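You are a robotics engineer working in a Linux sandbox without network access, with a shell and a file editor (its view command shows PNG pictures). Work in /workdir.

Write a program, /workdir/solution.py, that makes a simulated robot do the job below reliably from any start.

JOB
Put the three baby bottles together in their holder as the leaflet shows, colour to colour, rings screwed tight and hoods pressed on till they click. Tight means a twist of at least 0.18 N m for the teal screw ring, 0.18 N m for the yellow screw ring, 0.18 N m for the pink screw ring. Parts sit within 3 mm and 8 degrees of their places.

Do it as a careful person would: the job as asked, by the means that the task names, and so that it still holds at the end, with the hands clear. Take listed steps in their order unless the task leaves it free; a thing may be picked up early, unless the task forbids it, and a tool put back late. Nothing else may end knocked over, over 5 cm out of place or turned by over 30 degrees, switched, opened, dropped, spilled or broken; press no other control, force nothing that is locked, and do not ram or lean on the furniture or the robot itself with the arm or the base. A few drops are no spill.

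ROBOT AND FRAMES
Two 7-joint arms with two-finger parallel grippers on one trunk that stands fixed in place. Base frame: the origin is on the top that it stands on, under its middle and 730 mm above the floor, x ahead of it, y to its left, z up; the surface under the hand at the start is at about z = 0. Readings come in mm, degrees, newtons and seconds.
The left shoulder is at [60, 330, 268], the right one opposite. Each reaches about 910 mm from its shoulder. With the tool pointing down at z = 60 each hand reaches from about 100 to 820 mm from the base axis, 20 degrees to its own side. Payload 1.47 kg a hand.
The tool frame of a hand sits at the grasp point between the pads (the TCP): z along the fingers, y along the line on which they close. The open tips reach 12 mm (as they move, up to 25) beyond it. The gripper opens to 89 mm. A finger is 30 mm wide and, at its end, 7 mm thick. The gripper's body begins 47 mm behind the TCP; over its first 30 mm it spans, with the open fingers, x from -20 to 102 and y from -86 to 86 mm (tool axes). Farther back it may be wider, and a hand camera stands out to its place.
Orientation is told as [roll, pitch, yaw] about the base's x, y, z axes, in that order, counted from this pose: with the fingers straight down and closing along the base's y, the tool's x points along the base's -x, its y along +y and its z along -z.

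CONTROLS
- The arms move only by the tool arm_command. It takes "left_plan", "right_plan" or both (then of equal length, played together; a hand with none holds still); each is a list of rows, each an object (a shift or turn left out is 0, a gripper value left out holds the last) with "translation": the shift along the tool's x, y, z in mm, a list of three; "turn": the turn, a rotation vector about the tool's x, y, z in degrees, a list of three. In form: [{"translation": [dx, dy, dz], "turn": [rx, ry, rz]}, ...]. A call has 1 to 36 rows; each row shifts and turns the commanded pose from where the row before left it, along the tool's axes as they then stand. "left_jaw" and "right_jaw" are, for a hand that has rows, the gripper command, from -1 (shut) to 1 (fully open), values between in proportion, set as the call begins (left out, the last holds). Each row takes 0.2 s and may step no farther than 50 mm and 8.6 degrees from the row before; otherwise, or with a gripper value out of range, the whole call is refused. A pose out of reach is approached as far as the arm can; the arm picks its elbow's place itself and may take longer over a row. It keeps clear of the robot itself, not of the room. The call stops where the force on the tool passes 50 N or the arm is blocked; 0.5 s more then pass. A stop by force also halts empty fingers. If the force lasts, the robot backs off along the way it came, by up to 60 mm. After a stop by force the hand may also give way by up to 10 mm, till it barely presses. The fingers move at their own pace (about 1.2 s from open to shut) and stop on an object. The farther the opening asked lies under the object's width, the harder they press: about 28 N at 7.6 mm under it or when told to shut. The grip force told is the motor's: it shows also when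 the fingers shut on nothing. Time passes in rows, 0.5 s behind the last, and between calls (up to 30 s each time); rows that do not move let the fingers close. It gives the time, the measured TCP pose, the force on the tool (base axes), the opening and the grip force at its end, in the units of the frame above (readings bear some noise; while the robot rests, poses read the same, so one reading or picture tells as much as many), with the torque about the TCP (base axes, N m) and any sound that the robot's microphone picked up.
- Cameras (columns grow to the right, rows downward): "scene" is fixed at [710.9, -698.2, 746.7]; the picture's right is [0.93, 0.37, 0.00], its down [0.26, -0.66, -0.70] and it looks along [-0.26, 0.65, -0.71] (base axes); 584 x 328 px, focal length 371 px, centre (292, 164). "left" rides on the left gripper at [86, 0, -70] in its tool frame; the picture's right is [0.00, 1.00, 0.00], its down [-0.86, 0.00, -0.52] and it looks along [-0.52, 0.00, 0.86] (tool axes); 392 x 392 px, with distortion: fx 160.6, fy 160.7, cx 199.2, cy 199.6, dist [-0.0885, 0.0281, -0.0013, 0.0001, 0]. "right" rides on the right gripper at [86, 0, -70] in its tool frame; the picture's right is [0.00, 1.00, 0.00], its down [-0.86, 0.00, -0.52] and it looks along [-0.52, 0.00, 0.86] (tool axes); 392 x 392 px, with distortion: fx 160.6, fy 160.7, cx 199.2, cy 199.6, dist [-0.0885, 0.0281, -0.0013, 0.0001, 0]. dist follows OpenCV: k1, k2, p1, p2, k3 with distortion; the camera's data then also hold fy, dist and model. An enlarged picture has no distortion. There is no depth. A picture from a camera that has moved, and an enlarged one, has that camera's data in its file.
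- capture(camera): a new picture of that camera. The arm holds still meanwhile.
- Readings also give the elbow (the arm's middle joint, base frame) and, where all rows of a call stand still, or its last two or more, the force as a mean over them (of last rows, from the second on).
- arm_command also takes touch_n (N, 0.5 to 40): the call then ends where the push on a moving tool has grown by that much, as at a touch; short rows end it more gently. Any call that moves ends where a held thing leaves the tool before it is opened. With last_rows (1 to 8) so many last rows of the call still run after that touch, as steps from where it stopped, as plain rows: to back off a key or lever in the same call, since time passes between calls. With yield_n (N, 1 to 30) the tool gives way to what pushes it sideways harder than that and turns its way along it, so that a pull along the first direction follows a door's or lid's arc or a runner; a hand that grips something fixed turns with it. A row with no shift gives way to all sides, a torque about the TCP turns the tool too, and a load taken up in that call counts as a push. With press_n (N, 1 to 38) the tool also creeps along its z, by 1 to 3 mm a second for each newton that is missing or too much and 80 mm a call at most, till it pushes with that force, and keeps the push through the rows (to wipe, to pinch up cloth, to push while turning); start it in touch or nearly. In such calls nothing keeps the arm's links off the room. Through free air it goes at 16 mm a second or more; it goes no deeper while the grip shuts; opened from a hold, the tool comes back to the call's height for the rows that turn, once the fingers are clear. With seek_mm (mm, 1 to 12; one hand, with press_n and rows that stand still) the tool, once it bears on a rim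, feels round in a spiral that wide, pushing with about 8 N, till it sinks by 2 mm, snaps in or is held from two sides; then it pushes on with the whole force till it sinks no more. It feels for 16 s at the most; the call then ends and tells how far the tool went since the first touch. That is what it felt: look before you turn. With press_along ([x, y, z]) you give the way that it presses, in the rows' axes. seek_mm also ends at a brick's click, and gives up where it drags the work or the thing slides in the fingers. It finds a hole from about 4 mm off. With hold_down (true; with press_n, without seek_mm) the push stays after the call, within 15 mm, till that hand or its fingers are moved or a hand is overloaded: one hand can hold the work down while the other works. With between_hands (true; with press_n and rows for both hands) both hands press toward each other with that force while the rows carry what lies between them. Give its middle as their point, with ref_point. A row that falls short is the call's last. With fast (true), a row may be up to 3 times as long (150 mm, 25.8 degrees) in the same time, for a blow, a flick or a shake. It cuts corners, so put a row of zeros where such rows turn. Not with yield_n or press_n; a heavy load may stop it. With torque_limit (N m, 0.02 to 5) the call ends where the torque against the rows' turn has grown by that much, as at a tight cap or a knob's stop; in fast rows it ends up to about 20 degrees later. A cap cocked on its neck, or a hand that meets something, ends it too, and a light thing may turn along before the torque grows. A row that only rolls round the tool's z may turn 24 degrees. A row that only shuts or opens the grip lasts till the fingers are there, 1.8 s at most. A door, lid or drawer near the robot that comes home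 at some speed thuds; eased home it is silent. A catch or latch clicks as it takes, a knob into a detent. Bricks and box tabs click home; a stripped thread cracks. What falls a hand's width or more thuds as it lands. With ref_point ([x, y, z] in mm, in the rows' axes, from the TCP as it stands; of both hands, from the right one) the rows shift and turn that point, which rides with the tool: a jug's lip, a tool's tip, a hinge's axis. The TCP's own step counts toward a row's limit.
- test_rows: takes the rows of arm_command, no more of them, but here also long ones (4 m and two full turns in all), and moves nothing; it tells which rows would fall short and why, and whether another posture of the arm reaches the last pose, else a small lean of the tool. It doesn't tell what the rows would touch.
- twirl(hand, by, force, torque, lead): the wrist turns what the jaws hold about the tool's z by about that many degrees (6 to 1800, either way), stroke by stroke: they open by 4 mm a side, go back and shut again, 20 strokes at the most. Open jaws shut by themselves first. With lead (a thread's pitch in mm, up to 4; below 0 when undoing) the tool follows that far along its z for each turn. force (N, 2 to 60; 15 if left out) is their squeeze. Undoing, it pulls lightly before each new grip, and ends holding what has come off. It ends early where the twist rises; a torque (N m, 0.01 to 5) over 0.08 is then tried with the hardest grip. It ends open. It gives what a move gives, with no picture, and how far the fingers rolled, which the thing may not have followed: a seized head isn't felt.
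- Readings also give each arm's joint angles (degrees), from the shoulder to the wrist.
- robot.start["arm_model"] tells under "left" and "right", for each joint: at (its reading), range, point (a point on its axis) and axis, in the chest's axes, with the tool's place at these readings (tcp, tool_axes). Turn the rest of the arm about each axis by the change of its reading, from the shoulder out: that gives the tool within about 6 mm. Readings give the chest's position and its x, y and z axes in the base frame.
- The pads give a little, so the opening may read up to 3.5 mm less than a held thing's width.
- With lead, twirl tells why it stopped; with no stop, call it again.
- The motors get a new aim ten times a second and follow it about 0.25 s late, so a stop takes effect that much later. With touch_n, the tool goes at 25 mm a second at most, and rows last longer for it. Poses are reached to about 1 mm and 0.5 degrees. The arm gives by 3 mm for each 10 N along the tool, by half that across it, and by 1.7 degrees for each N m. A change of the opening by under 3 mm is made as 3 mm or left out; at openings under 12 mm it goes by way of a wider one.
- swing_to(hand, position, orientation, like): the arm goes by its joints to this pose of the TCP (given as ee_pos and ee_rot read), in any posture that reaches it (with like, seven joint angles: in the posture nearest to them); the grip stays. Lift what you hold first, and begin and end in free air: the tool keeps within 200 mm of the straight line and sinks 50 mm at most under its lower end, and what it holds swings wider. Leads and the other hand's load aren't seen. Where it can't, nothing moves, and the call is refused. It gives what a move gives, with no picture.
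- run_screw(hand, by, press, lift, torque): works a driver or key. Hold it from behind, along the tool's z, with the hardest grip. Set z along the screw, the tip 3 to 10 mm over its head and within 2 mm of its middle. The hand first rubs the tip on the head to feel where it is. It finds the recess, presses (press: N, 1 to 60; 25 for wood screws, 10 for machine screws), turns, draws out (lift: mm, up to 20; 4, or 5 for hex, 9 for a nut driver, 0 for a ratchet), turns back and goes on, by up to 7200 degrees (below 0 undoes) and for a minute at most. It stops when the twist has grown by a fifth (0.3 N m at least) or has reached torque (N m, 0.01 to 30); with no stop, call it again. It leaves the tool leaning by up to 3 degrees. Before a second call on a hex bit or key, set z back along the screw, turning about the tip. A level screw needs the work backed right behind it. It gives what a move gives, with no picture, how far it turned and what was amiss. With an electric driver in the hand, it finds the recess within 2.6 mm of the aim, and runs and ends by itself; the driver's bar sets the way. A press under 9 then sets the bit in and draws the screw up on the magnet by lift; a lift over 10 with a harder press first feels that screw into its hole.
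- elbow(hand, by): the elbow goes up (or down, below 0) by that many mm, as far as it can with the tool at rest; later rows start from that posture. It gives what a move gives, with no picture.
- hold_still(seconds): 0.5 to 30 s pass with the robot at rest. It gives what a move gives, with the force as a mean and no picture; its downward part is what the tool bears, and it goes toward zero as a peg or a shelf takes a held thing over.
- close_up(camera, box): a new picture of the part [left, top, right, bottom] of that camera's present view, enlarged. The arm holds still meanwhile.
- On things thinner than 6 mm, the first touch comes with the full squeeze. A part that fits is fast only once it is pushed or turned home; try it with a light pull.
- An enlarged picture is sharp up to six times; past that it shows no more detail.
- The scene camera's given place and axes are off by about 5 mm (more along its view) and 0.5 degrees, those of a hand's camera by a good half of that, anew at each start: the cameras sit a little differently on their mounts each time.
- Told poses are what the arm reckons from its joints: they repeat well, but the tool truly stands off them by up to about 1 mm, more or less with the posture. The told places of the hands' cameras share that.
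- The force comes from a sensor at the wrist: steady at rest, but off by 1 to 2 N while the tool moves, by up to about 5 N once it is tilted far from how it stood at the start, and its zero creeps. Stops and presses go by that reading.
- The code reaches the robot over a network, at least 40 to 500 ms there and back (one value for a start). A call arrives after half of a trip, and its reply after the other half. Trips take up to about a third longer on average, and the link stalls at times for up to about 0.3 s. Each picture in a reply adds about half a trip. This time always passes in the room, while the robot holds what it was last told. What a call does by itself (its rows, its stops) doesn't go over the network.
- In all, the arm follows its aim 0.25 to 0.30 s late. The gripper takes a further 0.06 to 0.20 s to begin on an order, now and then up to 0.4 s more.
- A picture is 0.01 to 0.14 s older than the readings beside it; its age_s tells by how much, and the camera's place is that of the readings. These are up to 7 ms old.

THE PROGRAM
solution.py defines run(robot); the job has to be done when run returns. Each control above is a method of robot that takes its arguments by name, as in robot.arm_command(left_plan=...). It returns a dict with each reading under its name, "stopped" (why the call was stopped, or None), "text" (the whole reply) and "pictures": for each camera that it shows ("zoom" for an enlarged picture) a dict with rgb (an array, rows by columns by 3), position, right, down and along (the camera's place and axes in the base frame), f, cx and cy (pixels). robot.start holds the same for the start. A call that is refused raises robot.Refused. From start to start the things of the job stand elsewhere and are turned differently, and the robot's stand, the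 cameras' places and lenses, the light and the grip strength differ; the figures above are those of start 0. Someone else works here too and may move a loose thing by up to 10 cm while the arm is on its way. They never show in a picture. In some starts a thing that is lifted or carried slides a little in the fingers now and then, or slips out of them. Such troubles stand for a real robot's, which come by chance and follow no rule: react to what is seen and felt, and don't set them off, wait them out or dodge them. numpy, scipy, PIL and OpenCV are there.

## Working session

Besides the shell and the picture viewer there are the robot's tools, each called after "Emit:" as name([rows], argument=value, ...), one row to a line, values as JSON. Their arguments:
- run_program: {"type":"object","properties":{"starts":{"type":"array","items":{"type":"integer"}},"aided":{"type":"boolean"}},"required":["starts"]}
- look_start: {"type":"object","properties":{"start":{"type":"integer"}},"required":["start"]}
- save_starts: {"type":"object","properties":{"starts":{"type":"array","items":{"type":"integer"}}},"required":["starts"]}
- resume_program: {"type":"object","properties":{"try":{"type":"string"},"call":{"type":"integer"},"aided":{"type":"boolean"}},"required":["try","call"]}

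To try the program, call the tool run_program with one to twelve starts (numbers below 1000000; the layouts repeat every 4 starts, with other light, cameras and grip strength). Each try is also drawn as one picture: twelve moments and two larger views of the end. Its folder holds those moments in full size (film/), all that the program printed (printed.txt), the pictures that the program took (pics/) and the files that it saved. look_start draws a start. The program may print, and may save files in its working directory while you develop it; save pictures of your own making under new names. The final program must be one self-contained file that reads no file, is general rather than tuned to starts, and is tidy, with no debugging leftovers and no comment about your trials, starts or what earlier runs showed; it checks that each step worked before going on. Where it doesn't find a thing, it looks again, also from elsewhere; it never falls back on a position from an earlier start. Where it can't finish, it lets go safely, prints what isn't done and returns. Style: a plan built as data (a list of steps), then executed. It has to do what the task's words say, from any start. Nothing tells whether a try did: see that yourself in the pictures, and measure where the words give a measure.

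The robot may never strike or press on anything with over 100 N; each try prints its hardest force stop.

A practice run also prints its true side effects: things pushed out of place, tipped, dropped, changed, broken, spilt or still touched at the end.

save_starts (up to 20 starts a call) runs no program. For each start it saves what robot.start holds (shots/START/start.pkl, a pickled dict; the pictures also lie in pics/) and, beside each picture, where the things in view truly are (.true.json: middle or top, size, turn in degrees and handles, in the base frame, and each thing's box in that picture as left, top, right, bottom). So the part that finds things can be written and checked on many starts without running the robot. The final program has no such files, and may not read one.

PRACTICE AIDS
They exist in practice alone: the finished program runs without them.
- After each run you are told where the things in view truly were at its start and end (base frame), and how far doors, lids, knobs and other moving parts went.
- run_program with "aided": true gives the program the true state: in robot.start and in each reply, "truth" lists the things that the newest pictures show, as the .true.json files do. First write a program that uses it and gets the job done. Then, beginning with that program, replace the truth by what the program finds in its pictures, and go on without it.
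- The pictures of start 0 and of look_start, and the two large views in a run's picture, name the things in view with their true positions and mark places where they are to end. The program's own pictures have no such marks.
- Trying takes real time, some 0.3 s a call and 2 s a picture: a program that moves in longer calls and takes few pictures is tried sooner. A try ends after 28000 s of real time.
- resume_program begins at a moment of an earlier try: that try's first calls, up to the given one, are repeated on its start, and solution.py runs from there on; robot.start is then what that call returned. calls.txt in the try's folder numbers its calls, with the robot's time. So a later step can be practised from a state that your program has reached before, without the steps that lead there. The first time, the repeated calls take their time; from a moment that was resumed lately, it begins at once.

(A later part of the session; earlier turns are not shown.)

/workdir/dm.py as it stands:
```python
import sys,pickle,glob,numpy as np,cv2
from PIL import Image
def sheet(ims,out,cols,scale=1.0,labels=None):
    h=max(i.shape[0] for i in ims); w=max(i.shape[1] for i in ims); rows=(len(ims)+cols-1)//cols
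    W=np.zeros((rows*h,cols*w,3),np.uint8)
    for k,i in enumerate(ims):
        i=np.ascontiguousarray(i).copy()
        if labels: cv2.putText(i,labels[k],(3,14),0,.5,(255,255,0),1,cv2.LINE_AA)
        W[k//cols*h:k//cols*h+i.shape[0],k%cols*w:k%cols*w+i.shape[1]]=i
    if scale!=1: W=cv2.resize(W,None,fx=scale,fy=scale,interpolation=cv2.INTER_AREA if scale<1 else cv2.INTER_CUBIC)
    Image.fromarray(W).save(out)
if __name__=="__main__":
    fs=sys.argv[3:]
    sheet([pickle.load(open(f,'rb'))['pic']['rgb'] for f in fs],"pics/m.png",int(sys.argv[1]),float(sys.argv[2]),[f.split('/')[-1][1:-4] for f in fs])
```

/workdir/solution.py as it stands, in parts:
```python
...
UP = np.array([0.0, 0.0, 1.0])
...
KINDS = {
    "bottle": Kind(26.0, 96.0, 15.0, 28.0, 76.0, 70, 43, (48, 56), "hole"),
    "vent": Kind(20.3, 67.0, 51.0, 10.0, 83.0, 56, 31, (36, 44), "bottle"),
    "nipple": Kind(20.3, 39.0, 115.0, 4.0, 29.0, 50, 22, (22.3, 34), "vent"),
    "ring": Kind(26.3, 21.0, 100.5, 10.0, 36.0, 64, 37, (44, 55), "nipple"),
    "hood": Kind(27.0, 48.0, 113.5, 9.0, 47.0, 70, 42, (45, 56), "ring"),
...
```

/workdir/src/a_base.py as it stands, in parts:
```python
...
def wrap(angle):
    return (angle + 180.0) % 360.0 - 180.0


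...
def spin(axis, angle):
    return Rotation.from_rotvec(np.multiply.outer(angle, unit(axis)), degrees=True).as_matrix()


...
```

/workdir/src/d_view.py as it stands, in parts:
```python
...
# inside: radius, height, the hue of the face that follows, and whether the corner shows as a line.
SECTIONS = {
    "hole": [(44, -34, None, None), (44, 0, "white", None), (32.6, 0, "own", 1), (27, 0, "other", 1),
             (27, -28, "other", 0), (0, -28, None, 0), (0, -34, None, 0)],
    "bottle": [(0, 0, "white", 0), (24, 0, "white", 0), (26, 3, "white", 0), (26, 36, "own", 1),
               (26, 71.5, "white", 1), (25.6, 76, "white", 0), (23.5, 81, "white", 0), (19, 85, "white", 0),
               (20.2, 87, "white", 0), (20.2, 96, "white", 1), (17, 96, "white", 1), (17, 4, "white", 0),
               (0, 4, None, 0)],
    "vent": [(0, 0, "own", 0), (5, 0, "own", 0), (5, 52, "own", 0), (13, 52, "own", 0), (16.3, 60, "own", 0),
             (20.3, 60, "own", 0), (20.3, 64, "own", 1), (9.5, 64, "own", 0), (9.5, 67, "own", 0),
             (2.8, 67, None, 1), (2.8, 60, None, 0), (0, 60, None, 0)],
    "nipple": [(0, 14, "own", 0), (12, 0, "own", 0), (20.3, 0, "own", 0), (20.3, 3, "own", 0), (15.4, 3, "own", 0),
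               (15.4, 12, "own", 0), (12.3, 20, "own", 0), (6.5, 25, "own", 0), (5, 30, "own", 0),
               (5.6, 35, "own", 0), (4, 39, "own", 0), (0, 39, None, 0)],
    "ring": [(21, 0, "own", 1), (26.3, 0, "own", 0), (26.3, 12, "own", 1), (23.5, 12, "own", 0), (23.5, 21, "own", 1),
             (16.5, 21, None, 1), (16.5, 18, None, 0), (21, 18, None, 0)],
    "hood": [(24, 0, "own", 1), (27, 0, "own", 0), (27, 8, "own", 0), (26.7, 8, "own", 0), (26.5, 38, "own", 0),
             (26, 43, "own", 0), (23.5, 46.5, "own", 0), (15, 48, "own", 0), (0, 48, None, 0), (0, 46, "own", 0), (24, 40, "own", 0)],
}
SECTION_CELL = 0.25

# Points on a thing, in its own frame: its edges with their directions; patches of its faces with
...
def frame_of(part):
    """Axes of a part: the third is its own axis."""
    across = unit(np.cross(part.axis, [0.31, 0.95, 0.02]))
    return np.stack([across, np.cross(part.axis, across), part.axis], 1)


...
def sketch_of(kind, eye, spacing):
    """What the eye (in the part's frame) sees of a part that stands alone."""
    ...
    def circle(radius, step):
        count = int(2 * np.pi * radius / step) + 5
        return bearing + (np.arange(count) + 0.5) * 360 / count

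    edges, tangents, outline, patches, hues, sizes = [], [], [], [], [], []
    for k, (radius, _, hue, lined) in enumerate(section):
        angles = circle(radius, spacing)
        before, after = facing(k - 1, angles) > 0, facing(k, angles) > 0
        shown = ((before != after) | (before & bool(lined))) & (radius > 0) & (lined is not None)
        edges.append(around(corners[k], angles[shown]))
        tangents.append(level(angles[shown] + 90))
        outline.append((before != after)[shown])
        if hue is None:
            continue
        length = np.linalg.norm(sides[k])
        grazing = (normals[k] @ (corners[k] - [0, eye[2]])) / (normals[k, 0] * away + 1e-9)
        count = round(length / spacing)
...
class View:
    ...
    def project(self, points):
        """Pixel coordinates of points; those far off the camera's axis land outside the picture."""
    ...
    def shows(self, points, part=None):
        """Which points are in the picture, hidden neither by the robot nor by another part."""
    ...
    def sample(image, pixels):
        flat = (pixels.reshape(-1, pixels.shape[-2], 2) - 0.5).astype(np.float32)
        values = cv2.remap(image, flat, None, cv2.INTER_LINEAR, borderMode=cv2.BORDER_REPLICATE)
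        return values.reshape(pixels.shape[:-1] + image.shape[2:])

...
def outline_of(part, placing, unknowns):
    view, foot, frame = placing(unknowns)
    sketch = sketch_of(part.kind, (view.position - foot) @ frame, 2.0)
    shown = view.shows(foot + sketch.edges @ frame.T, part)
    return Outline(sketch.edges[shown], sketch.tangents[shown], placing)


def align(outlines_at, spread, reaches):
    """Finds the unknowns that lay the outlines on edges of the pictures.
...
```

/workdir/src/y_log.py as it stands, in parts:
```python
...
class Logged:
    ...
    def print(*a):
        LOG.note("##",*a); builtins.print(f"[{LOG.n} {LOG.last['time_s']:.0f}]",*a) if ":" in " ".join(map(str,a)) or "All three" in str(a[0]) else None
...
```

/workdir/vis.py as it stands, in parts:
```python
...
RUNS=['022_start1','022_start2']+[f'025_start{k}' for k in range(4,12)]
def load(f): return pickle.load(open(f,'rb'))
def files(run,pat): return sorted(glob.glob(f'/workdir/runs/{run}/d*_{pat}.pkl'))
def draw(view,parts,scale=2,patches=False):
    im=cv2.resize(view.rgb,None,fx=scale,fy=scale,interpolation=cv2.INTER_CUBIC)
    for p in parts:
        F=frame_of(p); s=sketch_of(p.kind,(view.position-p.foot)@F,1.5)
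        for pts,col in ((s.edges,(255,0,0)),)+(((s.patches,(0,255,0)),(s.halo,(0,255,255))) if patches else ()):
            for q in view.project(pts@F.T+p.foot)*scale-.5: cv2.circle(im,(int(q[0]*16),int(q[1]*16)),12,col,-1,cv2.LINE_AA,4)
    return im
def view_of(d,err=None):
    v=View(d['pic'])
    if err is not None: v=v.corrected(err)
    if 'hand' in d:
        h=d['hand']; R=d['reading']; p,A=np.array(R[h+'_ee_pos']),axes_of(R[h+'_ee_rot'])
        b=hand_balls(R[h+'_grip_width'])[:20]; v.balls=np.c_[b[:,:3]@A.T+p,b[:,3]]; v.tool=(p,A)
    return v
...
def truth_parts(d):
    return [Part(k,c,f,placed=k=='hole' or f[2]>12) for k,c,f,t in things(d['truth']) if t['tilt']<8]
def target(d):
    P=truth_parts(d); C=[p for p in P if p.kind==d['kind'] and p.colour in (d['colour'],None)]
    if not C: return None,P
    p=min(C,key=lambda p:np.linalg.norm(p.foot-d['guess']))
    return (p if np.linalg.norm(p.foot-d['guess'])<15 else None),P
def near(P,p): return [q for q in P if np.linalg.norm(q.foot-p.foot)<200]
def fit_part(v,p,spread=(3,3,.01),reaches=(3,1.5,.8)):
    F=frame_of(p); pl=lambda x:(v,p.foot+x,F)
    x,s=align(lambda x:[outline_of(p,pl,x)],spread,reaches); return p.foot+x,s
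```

View /workdir/pics/m.png

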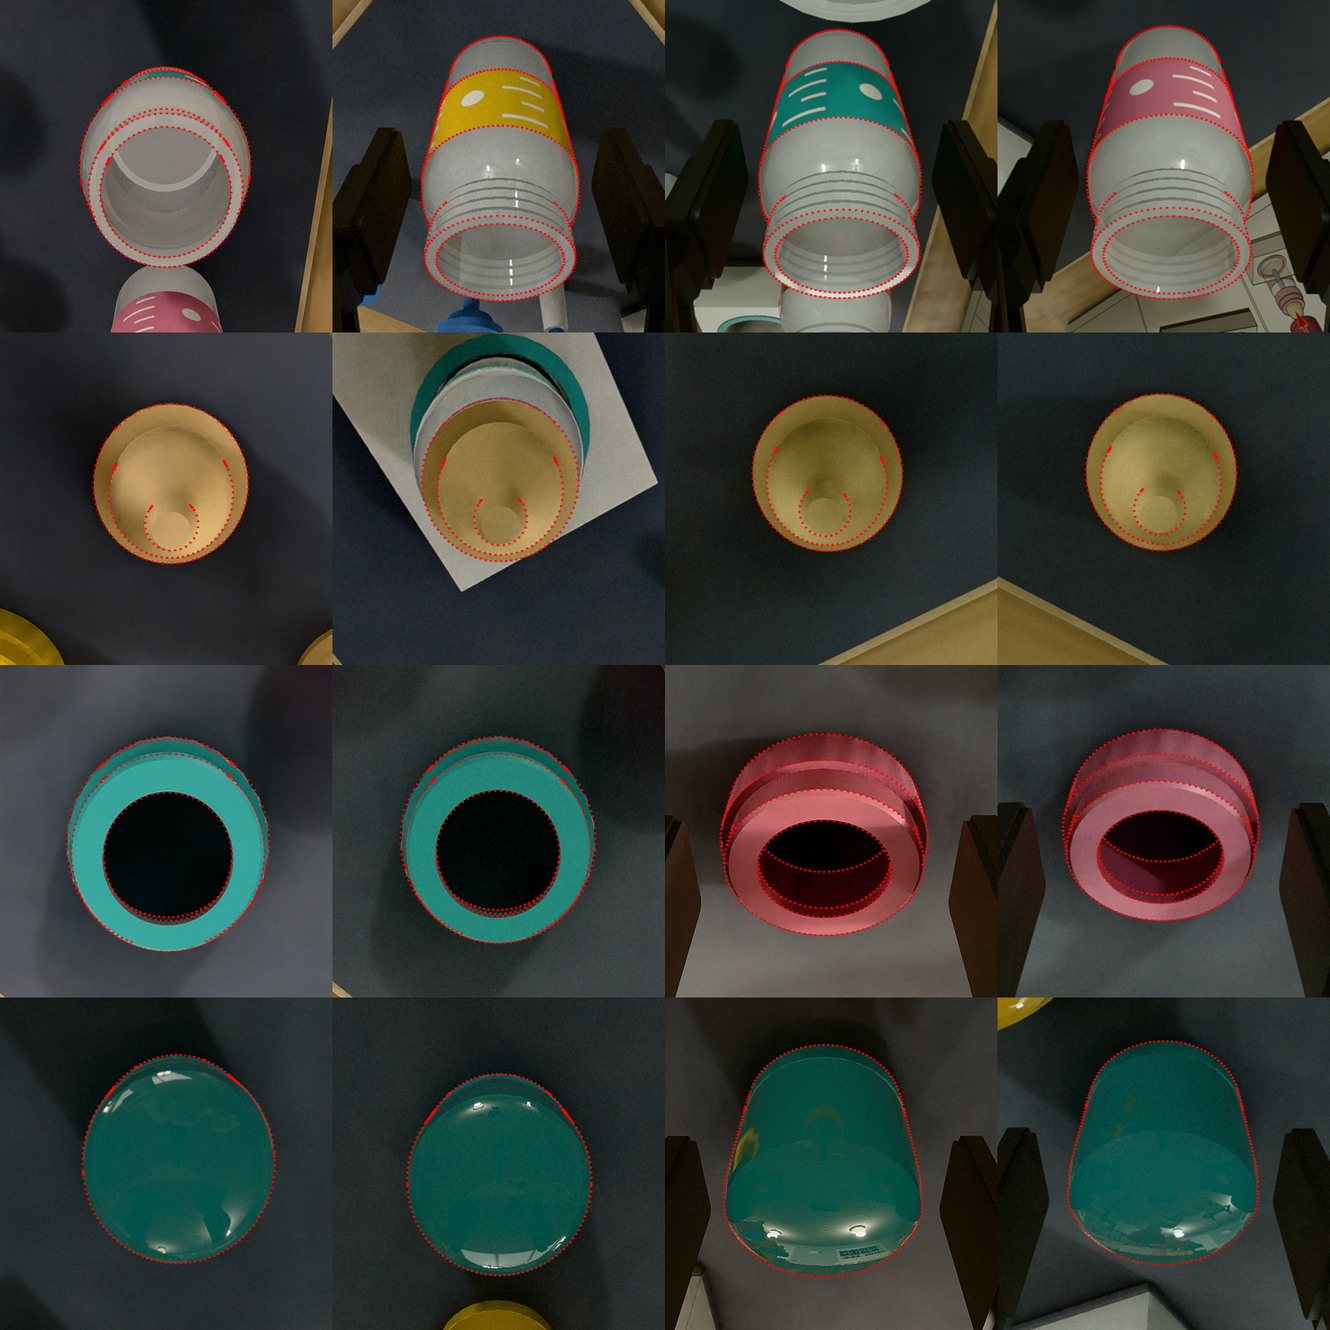

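```bash
cd /workdir && python3 - <<'E'
s=open('src/d_view.py').read()
a=s.index('SECTIONS = {'); b=s.index('SECTION_CELL')
s=s[:a]+'''SECTIONS = {
    "hole": [(44, -34, None, None), (44, 0, "white", None), (32.6, 0, "own", True), (27, 0, "other", True),
             (27, -28, "other", False), (0, -28, None, None), (0, -34, None, None)],
    "bottle": [(0, 0, "white", False), (24, 0, "white", False), (25.8, 3.7, "white", False),
               (26.2, 36.3, "own", True), (26.2, 70, "white", True), (25.1, 75.8, "white", False),
               (23.1, 80.8, "white", False), (18.8, 85, "white", False), (20, 87, "white", False),
               (20.1, 95.7, "white", True), (17, 95.7, "white", True), (17, 4, "white", False), (0, 4, None, None)],
    "vent": [(0, 0, "own", False), (4.9, 0, "own", False), (4.9, 52, "own", False), (13, 52, "own", False),
             (16.3, 60, "own", False), (20.2, 60, "own", False), (20.2, 64, "own", True), (9.5, 64, "own", False),
             (9.5, 67, "own", False), (2.8, 67, None, True), (2.8, 60, None, None), (0, 60, None, None)],
    "nipple": [(0, 14, "own", None), (12, 0, "own", False), (20.2, 0, "own", False), (20.3, 3, "own", False),
               (15.4, 3, "own", False), (15.4, 12, "own", False), (12.1, 19.8, "own", False), (6.3, 25, "own", False),
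               (5.1, 30, "own", False), (5.7, 35, "own", False), (4, 39, "own", False), (0, 39, None, None)],
    "ring": [(21, 0, "own", True), (26.2, 0, "own", False), (26.2, 12.3, "own", True), (23.7, 12.3, "own", False),
             (23.8, 20.3, "own", True), (15.8, 21, None, True), (16, 18, None, False), (21, 18, None, None)],
    "hood": [(24.5, 0, "own", True), (26.8, 0, "own", False), (26.7, 8, "own", False), (26.2, 38, "own", False),
             (25.3, 43, "own", False), (23, 46, "own", False), (15, 48, "own", False), (0, 48, None, None),
             (0, 46, "own", None), (24, 42, "own", None)],
}
'''+s[b:]
s=s.replace('(before & bool(lined))','(before & (lined is True))')
open('src/d_view.py','w').write(s)
E
cat > acc.py <<'E'
from vis import *
from collections import defaultdict
np.set_printoptions(suppress=True,linewidth=200,precision=2)
C=load('calib.pkl'); S=defaultdict(list); rng=np.random.default_rng(0)
for r in RUNS:
    for f in files(r,'locate_*')+files(r,'hold_*'):
        d=load(f); p,P=target(d)
        if p is None: continue
        v=view_of(d,C[r,d['hand']]); v.others=near(P,p); true=p.foot.copy(); held='hold' in f
        if not held and true[2]<12: true[2]=9
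        obl=np.linalg.norm((v.tool[0]-true)[:2])<20
        if held:
            A=v.tool[1]; p.foot=true+A@(rng.normal(size=3)*[.7,0,1.2]); F=frame_of(p); f0=p.foot
            pl=lambda x:(v,f0+A@x[:3],spin(A[:,1],x[3])@F)
            x,s=align(lambda x:[outline_of(p,pl,x)],[3,1,4,2],[4,2,1]); e=np.r_[A.T@(f0+A@x[:3]-true),x[3]]; e[1]=(A.T@(f0+A@x[:3]-v.tool[0]))[1]
        else:
            p.foot=true+rng.normal(size=3)*1.2; foot,s=fit_part(v,p,(3,3,4),(4,2,1)); e=np.r_[v.tool[1].T@(foot-true),0]
        S[d['kind'],'held' if held else ('placed' if true[2]>12 else 'loose')+('-over' if obl else '-look')].append((np.r_[e,s],f))
for k in sorted(S):
    X=np.array([x for x,_ in S[k]]); w=np.abs(X[:,:2]).max(1).argmax()
    print(f"{k[0]:7}{k[1]:12}{len(X):4} mean",X.mean(0),'sd',X.std(0),'max',np.abs(X[:,:4]).max(0),'minsup %.2f'%X[:,4].min(),S[k][w][1][-32:-4].split('start')[-1][:8])
E
time python3 acc.py
```

```text
bottle held          67 mean [ 0.5  -0.2   0.08 -0.27  0.56] sd [0.47 0.52 0.49 0.36 0.06] max [1.39 1.23 2.7  2.91] minsup 0.30 8/d0043_
bottle loose-look    30 mean [ 0.41 -0.09  0.18  0.    0.69] sd [0.47 0.55 0.28 0.   0.02] max [1.14 1.27 0.83 0.  ] minsup 0.66 9/d0090_
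bottle loose-over    30 mean [ 0.8  -0.23  0.15  0.    0.63] sd [0.52 0.56 0.23 0.   0.05] max [1.51 1.22 0.8  0.  ] minsup 0.55 7/d0071_
bottle placed-look   30 mean [0.17 0.   0.54 0.   0.63] sd [0.48 0.46 0.38 0.   0.04] max [1.1  0.91 1.51 0.  ] minsup 0.56 1/d0136_
bottle placed-over   30 mean [ 0.48 -0.07 -0.08  0.    0.55] sd [0.46 0.46 0.27 0.   0.03] max [1.52 1.16 0.89 0.  ] minsup 0.49 7/d0066_
hole   placed-look   37 mean [ 0.19 -0.06 -0.12  0.    0.65] sd [0.55 0.51 3.04 0.   0.11] max [ 1.33  1.05 17.93  0.  ] minsup 0.23 2/d0081_
hood   held          47 mean [-5.69 -0.22  4.91 -0.09  0.53] sd [2.98 0.63 1.95 0.29 0.12] max [8.95 1.54 7.22 0.82] minsup 0.29 9/d0500_
hood   loose-look    21 mean [ 0.02 -0.26 -0.02  0.    0.85] sd [0.5  0.54 0.22 0.   0.03] max [1.05 1.33 0.47 0.  ] minsup 0.75 4/d0488_
hood   loose-over    21 mean [-0.01 -0.28  0.58  0.    0.77] sd [0.6  0.49 0.25 0.   0.05] max [1.24 1.3  1.02 0.  ] minsup 0.64 4/d0491_
hood   placed-look   21 mean [-0.21 -0.12  0.88  0.    0.75] sd [0.49 0.68 0.28 0.   0.04] max [1.12 1.07 1.39 0.  ] minsup 0.69 4/d0442_
hood   placed-over   21 mean [-0.02 -0.12  0.56  0.    0.58] sd [0.82 0.58 0.44 0.   0.07] max [2.84 1.2  2.   0.  ] minsup 0.33 11/d0510
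nipple held          57 mean [-2.36  0.09  2.42 -0.1   0.28] sd [1.29 0.76 1.23 0.22 0.05] max [5.01 2.31 5.81 0.48] minsup 0.18 10/d0226
nipple loose-look    28 mean [ 0.31 -0.26 -0.31  0.    0.71] sd [0.67 0.56 0.23 0.   0.03] max [1.72 1.64 0.77 0.  ] minsup 0.64 1/d0186_
nipple loose-over    28 mean [ 0.54 -0.38  0.23  0.    0.81] sd [0.73 0.57 0.2  0.   0.03] max [2.13 1.66 0.64 0.  ] minsup 0.72 7/d0150_
nipple placed-look   27 mean [ 0.48 -0.19  0.09  0.    0.57] sd [1.52 0.53 2.52 0.   0.11] max [5.58 1.13 9.3  0.  ] minsup 0.18 8/d0370_
nipple placed-over   26 mean [ 0.31 -0.26  0.27  0.    0.73] sd [0.51 0.55 0.21 0.   0.04] max [1.57 1.39 0.6  0.  ] minsup 0.62 7/d0165_
ring   held          49 mean [-0.06 -0.22  0.61 -0.34  0.61] sd [0.53 0.57 0.32 0.17 0.03] max [1.19 1.34 1.36 0.82] minsup 0.55 2/d0285_
ring   loose-look    22 mean [ 0.09 -0.16 -0.26  0.    0.75] sd [0.56 0.38 0.25 0.   0.02] max [1.04 0.83 0.89 0.  ] minsup 0.71 10/d0311
ring   loose-over    22 mean [ 0.16 -0.36  0.3   0.    0.69] sd [0.57 0.47 0.21 0.   0.03] max [1.31 1.33 0.62 0.  ] minsup 0.64 4/d0231_
ring   placed-look   68 mean [0.18 0.1  0.5  0.   0.62] sd [0.6  0.52 0.45 0.   0.04] max [1.42 1.22 2.17 0.  ] minsup 0.54 2/d0395_
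ring   placed-over   42 mean [-0.14 -0.14  0.86  0.    0.64] sd [0.46 0.55 0.3  0.   0.04] max [0.96 1.41 1.64 0.  ] minsup 0.54 2/d0417_
vent   held          59 mean [-1.16 -0.25  1.69 -0.48  0.61] sd [0.5  0.59 0.39 0.22 0.05] max [2.56 1.53 2.49 1.13] minsup 0.45 10/d0152
vent   loose-look    30 mean [ 0.44 -0.24 -0.3   0.    0.81] sd [0.5  0.64 0.22 0.   0.02] max [1.28 1.51 0.74 0.  ] minsup 0.77 5/d0098_
vent   loose-over    30 mean [ 0.71 -0.36  0.13  0.    0.57] sd [0.48 0.55 0.22 0.   0.04] max [1.79 1.2  0.63 0.  ] minsup 0.51 8/d0104_
vent   placed-look   34 mean [ 0.3  -0.18  0.6   0.    0.73] sd [1.21 0.51 1.61 0.   0.08] max [6.6  1.16 8.57 0.  ] minsup 0.37 6/d0225_
vent   placed-over   30 mean [0.72 0.02 0.58 0.   0.74] sd [0.44 0.46 0.2  0.   0.03] max [1.55 1.09 1.03 0.  ] minsup 0.69 7/d0106_
real	0m21.841s
user	0m21.549s
sys	0m0.191s
```

```bash
cd /workdir && cat > col.py <<'E'
from vis import *
from collections import defaultdict
np.set_printoptions(suppress=True,linewidth=200,precision=2)
C=load('calib.pkl'); S=defaultdict(list); W={}
def samples(v,p):
    F=frame_of(p); s=sketch_of(p.kind,(v.position-p.foot)@F,4.); P=p.foot+s.patches@F.T; ok=v.shows(P,p)
    if p.kind=='vent' and p.foot[2]<12: ok&=P[:,2]>60
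    c=v.sample(v.smooth,v.project(P)[None])[0]
    return {h:c[ok&(s.hues==h)] for h in('own','white') if (ok&(s.hues==h)).sum()>8}
for r in RUNS:
    for f in files(r,'calib')+files(r,'locate_*')[::2]+files(r,'hold_*')[::2]+files(r,'station'):
        d=load(f); v=view_of(d,C[r,d['hand']]); P=truth_parts(d); key=r,d['hand']
        if 'calib' in f:
            c=np.vstack([samples(v,p).get('white',np.zeros((0,3))) for p in P if p.kind=='hole']); W.setdefault(key,[]).append(np.median(c,0)); continue
        w=np.mean(W[key],0); w/=w.mean(); v.others=P
        for p in ([target(d)[0]] if 'kind' in d else P):
            if p is None: continue
            for h,c in samples(v,p).items():
                S[(p.colour or p.kind,p.kind) if h=='own' else ('white',p.kind)].append(c[np.random.permutation(len(c))[:30]]/w)
        if 'station' in f:
            g=np.array([p.foot for p in P if p.kind=='hole'])[1]
for k in W: print(k[0][4:],k[1][0],np.array(W[k]).round(0).tolist()[::2],end='; ')
print()
for k in sorted(S):
    c=np.vstack(S[k]).astype(np.float32); h=cv2.cvtColor(c[None],cv2.COLOR_RGB2HSV)[0]
    if k[0]=='pink': h[:,0]=wrap(h[:,0])
    q=[2,10,50,90,98]; print(f"{k[0]:7}{k[1]:7} H",np.percentile(h[:,0],q).round(0),'S',np.percentile(h[:,1],q),'V',np.percentile(h[:,2],q).round(0))
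E
python3 col.py
```

```text
start1 l [[202.0, 190.0, 177.0], [195.0, 184.0, 171.0]]; start1 r [[197.0, 183.0, 166.0], [198.0, 183.0, 166.0]]; start2 l [[192.0, 182.0, 162.0], [189.0, 179.0, 159.0]]; start2 r [[150.0, 149.0, 133.0], [154.0, 153.0, 136.0]]; start4 l [[201.0, 187.0, 167.0], [186.0, 173.0, 155.0]]; start4 r [[203.0, 193.0, 173.0], [207.0, 196.0, 175.0]]; start5 l [[170.0, 156.0, 135.0], [173.0, 158.0, 136.0]]; start5 r [[167.0, 152.0, 132.0], [169.0, 153.0, 133.0]]; start6 l [[167.0, 164.0, 157.0], [166.0, 164.0, 157.0]]; start6 r [[156.0, 153.0, 142.0], [161.0, 157.0, 145.0]]; start7 l [[194.0, 190.0, 175.0], [193.0, 189.0, 173.0]]; start7 r [[201.0, 190.0, 172.0], [199.0, 188.0, 170.0]]; start8 l [[158.0, 156.0, 137.0], [148.0, 145.0, 128.0]]; start8 r [[153.0, 146.0, 126.0], [151.0, 142.0, 124.0]]; start9 l [[196.0, 187.0, 171.0], [173.0, 165.0, 151.0]]; start9 r [[192.0, 182.0, 168.0], [184.0, 174.0, 161.0]]; start10 l [[186.0, 169.0, 143.0], [190.0, 173.0, 147.0]]; start10 r [[175.0, 161.0, 136.0], [171.0, 155.0, 132.0]]; start11 l [[143.0, 148.0, 133.0], [154.0, 159.0, 143.0]]; start11 r [[171.0, 172.0, 153.0], [163.0, 163.0, 145.0]]; 
nipple nipple  H [ 36.  39.  41. 220. 228.] S [0.04 0.08 0.47 0.7  0.92] V [ 21.  67. 136. 199. 225.]
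pink   bottle  H [-123. -108.  -21.  -13.   -3.] S [0.02 0.03 0.22 0.44 0.52] V [ 90. 108. 151. 189. 219.]
pink   hole    H [-19. -18. -16.  -9.  44.] S [0.16 0.2  0.27 0.48 0.58] V [ 20. 108. 147. 172. 189.]
pink   hood    H [-142. -138.  -13.   -8.    4.] S [0.07 0.08 0.55 0.67 0.73] V [ 46.  74. 115. 214. 249.]
pink   ring    H [-143. -135.  -16.   -6.   40.] S [0.05 0.07 0.44 0.59 0.74] V [ 20.  81. 137. 198. 227.]
teal   bottle  H [160. 175. 182. 243. 255.] S [0.03 0.03 0.51 0.83 0.91] V [ 58.  97. 132. 199. 212.]
teal   hole    H [174. 178. 181. 182. 185.] S [0.15 0.19 0.36 0.82 0.85] V [ 88.  98. 119. 142. 155.]
teal   hood    H [ 41. 166. 179. 207. 226.] S [0.05 0.08 0.73 0.94 0.98] V [ 21.  51.  77. 152. 214.]
teal   ring    H [104. 175. 180. 219. 225.] S [0.05 0.09 0.76 0.9  0.96] V [ 34.  61.  97. 181. 224.]
vent   vent    H [213. 214. 215. 220. 253.] S [0.03 0.04 0.66 0.75 0.82] V [ 73. 103. 140. 177. 201.]
white  bottle  H [ 33.  66. 207. 240. 328.] S [0.01 0.02 0.05 0.08 0.17] V [ 80.  98. 131. 175. 207.]
white  hole    H [ 18.  37. 182. 331. 345.] S [0.   0.01 0.02 0.14 0.32] V [ 24. 133. 171. 201. 218.]
yellow bottle  H [ 42.  45.  49. 225. 255.] S [0.03 0.04 0.41 0.95 0.98] V [ 74.  84. 147. 205. 228.]
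yellow hole    H [43. 44. 46. 49. 49.] S [0.3  0.34 0.51 0.96 0.97] V [112. 131. 153. 183. 202.]
yellow hood    H [ 37.  43.  46. 222. 227.] S [0.06 0.07 0.84 0.99 0.99] V [ 41.  80. 127. 213. 242.]
yellow ring    H [ 37.  46.  48.  50. 227.] S [0.05 0.12 0.89 0.98 0.99] V [ 19.  85. 134. 185. 222.]
```

```bash
cd /workdir && python3 - <<'E'
from vis import *
C=load('calib.pkl'); ims=[]
for r,i in (('025_start6',0),('025_start9',1)):
    d=load(files(r,'station')[i]); v=view_of(d,C[r,d['hand']]); im=cv2.resize(v.rgb,None,fx=1.75,fy=1.75,interpolation=cv2.INTER_CUBIC)
    for p in truth_parts(d):
        q=v.project(p.foot+UP*KINDS[p.kind].height)*1.75; cv2.circle(im,(int(q[0]),int(q[1])),2,(255,0,0),-1)
    ims.append(im)
top=np.hstack(ims); ims=[]
for r,k in (('025_start6','hood'),('025_start9','hood'),('025_start6','nipple'),('025_start9','vent')):
    d=load(files(r,'hold_'+k)[0]); v=view_of(d,C[r,d['hand']]); ims.append(cv2.resize(draw(v,[target(d)[0]],1),(343,343),interpolation=cv2.INTER_AREA))
from PIL import Image
Image.fromarray(np.vstack([top[:560],np.hstack(ims)])).save('pics/m.png')
E
```

```text
(no output)
```

View /workdir/pics/m.png

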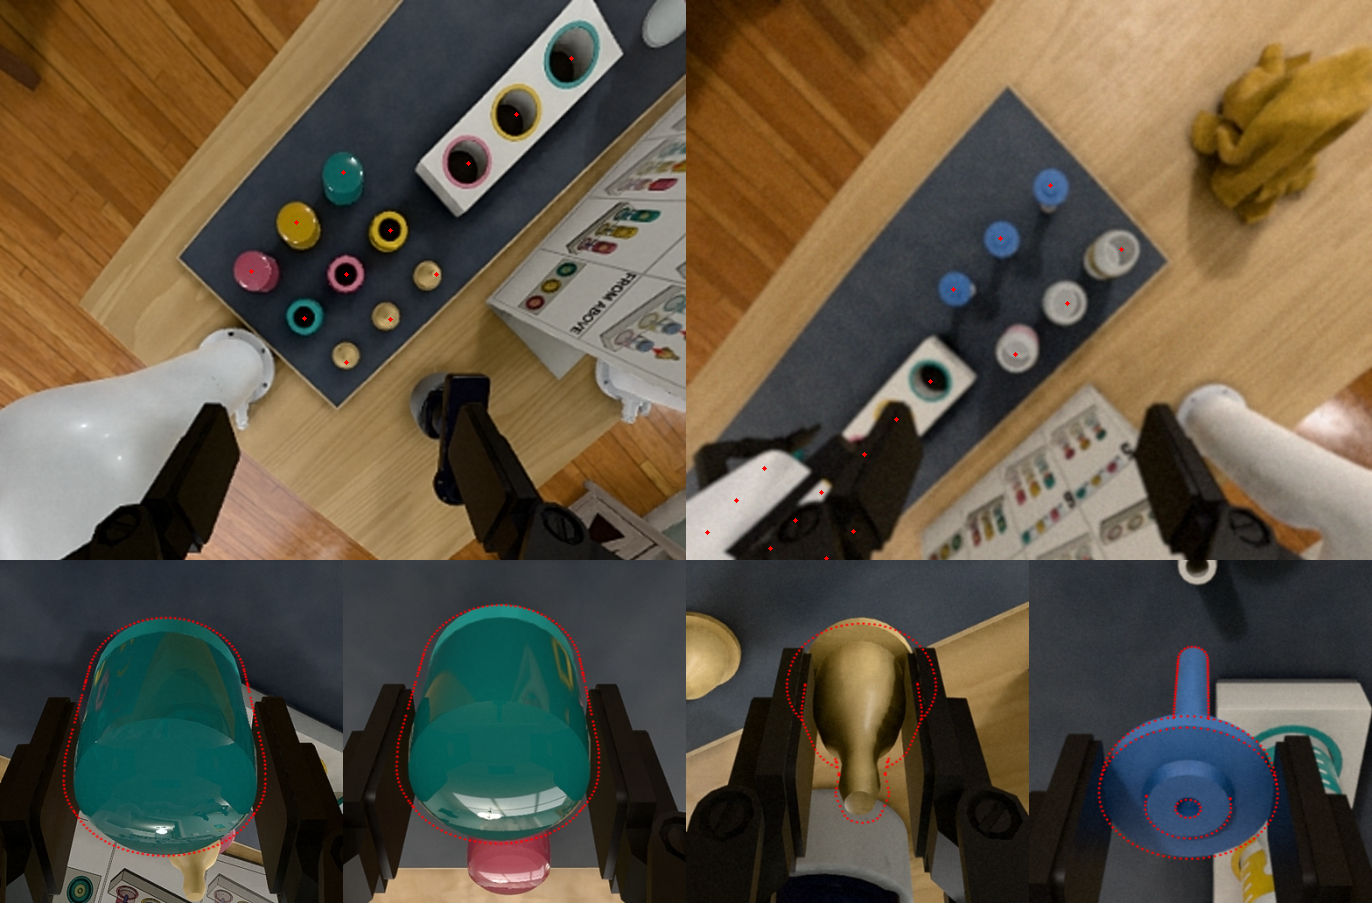

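```bash
cd /workdir && cat > acc2.py <<'E'
from vis import *
from collections import defaultdict
np.set_printoptions(suppress=True,linewidth=200,precision=2)
C=load('calib.pkl'); S=defaultdict(list)
for r in RUNS:
    for f in files(r,'hold_*'):
        d=load(f); p,P=target(d)
        if p is None or p.kind in('bottle','ring'): continue
        v=view_of(d,C[r,d['hand']]); v.others=near(P,p); true=p.foot.copy(); A=v.tool[1]; F=frame_of(p); w=d['reading'][d['hand']+'_grip_width']
        y0={'hood':w/53,'nipple':w/30.8,'vent':.98}[p.kind]
        pl=lambda x:(v,true+A@x[:3],A@np.diag([1+x[3]/100,y0+x[4]/100,1+x[5]/100])@A.T@F)
        x,s=align(lambda x:[outline_of(p,pl,x)],[.3,1,.3,8,8,3],[3,1.5,1]); S[p.kind].append(np.r_[x[:3],1+x[3]/100,y0+x[4]/100,1+x[5]/100,w,s,d['reading'][d['hand']+'_grasp_force']])
for k in S:
    X=np.array(S[k]); print(k,X.mean(0),X.std(0)); print(X[np.argsort(X[:,6])][::7])
E
python3 acc2.py
```

```text
vent [ 0.01 -0.12  0.02  1.01  0.97  0.98 39.03  0.64 24.67] [0.05 0.49 0.03 0.01 0.01 0.01 0.3  0.06 2.78]
[[ 0.07 -0.23  0.05  1.02  0.98  0.98 38.4   0.53 26.4 ]
 [ 0.05 -0.1   0.04  1.02  0.97  0.98 38.7   0.64 26.2 ]
 [-0.02 -1.02 -0.01  1.    0.97  1.   38.8   0.68 26.5 ]
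 [-0.02  0.08 -0.    1.01  0.98  0.99 38.8   0.61 26.5 ]
 [ 0.03 -0.51  0.03  1.01  0.98  0.99 39.1   0.74 26.4 ]
 [-0.01  0.51  0.01  1.01  0.98  0.98 39.2   0.65 27.  ]
 [-0.02 -0.45  0.    1.01  0.97  0.98 39.2   0.69 20.6 ]
 [-0.05 -0.84 -0.02  1.01  0.97  0.99 39.3   0.65 20.6 ]
 [ 0.01  0.04  0.01  1.01  0.98  0.98 39.6   0.65 20.5 ]]
nipple [ 0.09 -0.39  0.09  1.02  0.78  0.99 24.12  0.71  5.04] [0.05 0.56 0.05 0.03 0.01 0.01 0.36 0.08 0.49]
[[ 0.12 -0.68  0.12  1.02  0.75  0.99 22.8   0.7   5.2 ]
 [ 0.13 -0.79  0.13  1.01  0.77  0.98 23.9   0.75  5.1 ]
 [ 0.08 -0.81  0.08  0.99  0.77  0.99 23.9   0.77  4.8 ]
 [ 0.05  0.82  0.04  0.99  0.78  1.   24.    0.83  4.2 ]
 [ 0.03 -1.2   0.03  0.99  0.78  1.   24.4   0.74  5.5 ]
 [ 0.14 -1.07  0.14  1.04  0.78  0.98 24.4   0.68  5.6 ]
 [ 0.1   0.57  0.1   1.02  0.78  0.99 24.4   0.68  5.2 ]
 [ 0.05 -0.25  0.07  0.94  0.77  0.98 24.4   0.74  5.5 ]
 [ 0.11 -1.25  0.1   1.02  0.79  0.99 24.4   0.73  5.2 ]]
hood [ 0.04 -0.1   0.04  1.    0.93  0.99 49.41  0.75 21.66] [0.05 0.54 0.04 0.02 0.03 0.01 1.57 0.05 4.  ]
[[ 0.09 -0.03  0.07  1.02  0.93  0.98 47.6   0.61 20.3 ]
 [ 0.    0.39  0.    0.98  0.9   1.   48.3   0.73 24.8 ]
 [-0.02 -0.42 -0.01  0.98  0.9   1.01 48.7   0.68 24.8 ]
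 [-0.    0.06 -0.    0.99  0.91  1.   48.8   0.73 21.3 ]
 [ 0.07  0.08  0.07  1.02  0.92  0.98 49.1   0.81 17.9 ]
 [ 0.06 -0.96  0.05  1.    0.93  0.98 49.7   0.74 20.  ]
 [-0.02 -0.5  -0.01  0.99  0.99  1.   53.5   0.75 27.6 ]]
```

```bash
cd /workdir && sed -i "s/+files(r,'station'):/:/; s/^for k in W: print.*$//; s/files(r,'hold_\*')\[::2\]/files(r,'hold_[bvr]*')[::2]/" col.py && python3 col.py; python3 - <<'E'
from vis import *
ims=[]
for s in range(8,20):
    st=load(f'shots/{s}/start.pkl'); ims.append(st['pictures']['scene']['rgb'])
sheet(ims,'pics/m.png',3,0.8)
E
```

```text
nipple nipple  H [39. 40. 41. 43. 46.] S [0.31 0.41 0.49 0.66 0.83] V [ 55.  95. 136. 173. 193.]
pink   bottle  H [-74. -22. -18. -11.   1.] S [0.04 0.2  0.4  0.46 0.54] V [ 93. 117. 156. 198. 225.]
pink   hole    H [-19. -18. -16. -10.  -5.] S [0.42 0.42 0.46 0.54 0.59] V [ 97. 115. 148. 172. 180.]
pink   hood    H [-23. -16. -12.  -7.   3.] S [0.19 0.42 0.6  0.68 0.73] V [ 64.  81. 111. 142. 155.]
pink   ring    H [-19. -19. -15.  -7.  -0.] S [0.37 0.41 0.48 0.63 0.78] V [ 56.  92. 135. 194. 204.]
teal   bottle  H [158. 174. 181. 184. 201.] S [0.01 0.21 0.71 0.84 0.92] V [ 83. 101. 126. 163. 214.]
teal   hole    H [180. 180. 181. 181. 182.] S [0.72 0.76 0.8  0.85 0.86] V [ 94.  96. 106. 131. 141.]
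teal   hood    H [141. 174. 179. 181. 188.] S [0.2  0.44 0.84 0.96 0.98] V [ 48.  54.  73.  94. 128.]
teal   ring    H [170. 175. 179. 182. 182.] S [0.46 0.66 0.82 0.93 0.98] V [ 45.  60.  93. 152. 178.]
vent   vent    H [212. 213. 215. 216. 218.] S [0.45 0.6  0.69 0.76 0.84] V [ 67.  94. 130. 166. 181.]
white  bottle  H [ 29.  50. 204. 217. 321.] S [0.01 0.02 0.05 0.09 0.21] V [ 81.  99. 127. 161. 187.]
white  hole    H [ 15.  33.  68. 211. 322.] S [0.   0.   0.01 0.06 0.12] V [ 94. 125. 152. 187. 201.]
yellow bottle  H [41. 45. 48. 50. 52.] S [0.13 0.36 0.87 0.97 0.98] V [103. 124. 172. 212. 238.]
yellow hole    H [48. 48. 49. 49. 49.] S [0.89 0.9  0.95 0.97 0.98] V [109. 124. 148. 183. 191.]
yellow hood    H [36. 42. 45. 47. 51.] S [0.2  0.58 0.97 0.99 1.  ] V [ 56.  99. 123. 148. 165.]
yellow ring    H [44. 46. 48. 49. 49.] S [0.63 0.81 0.95 0.99 0.99] V [ 65.  95. 132. 174. 214.]
```

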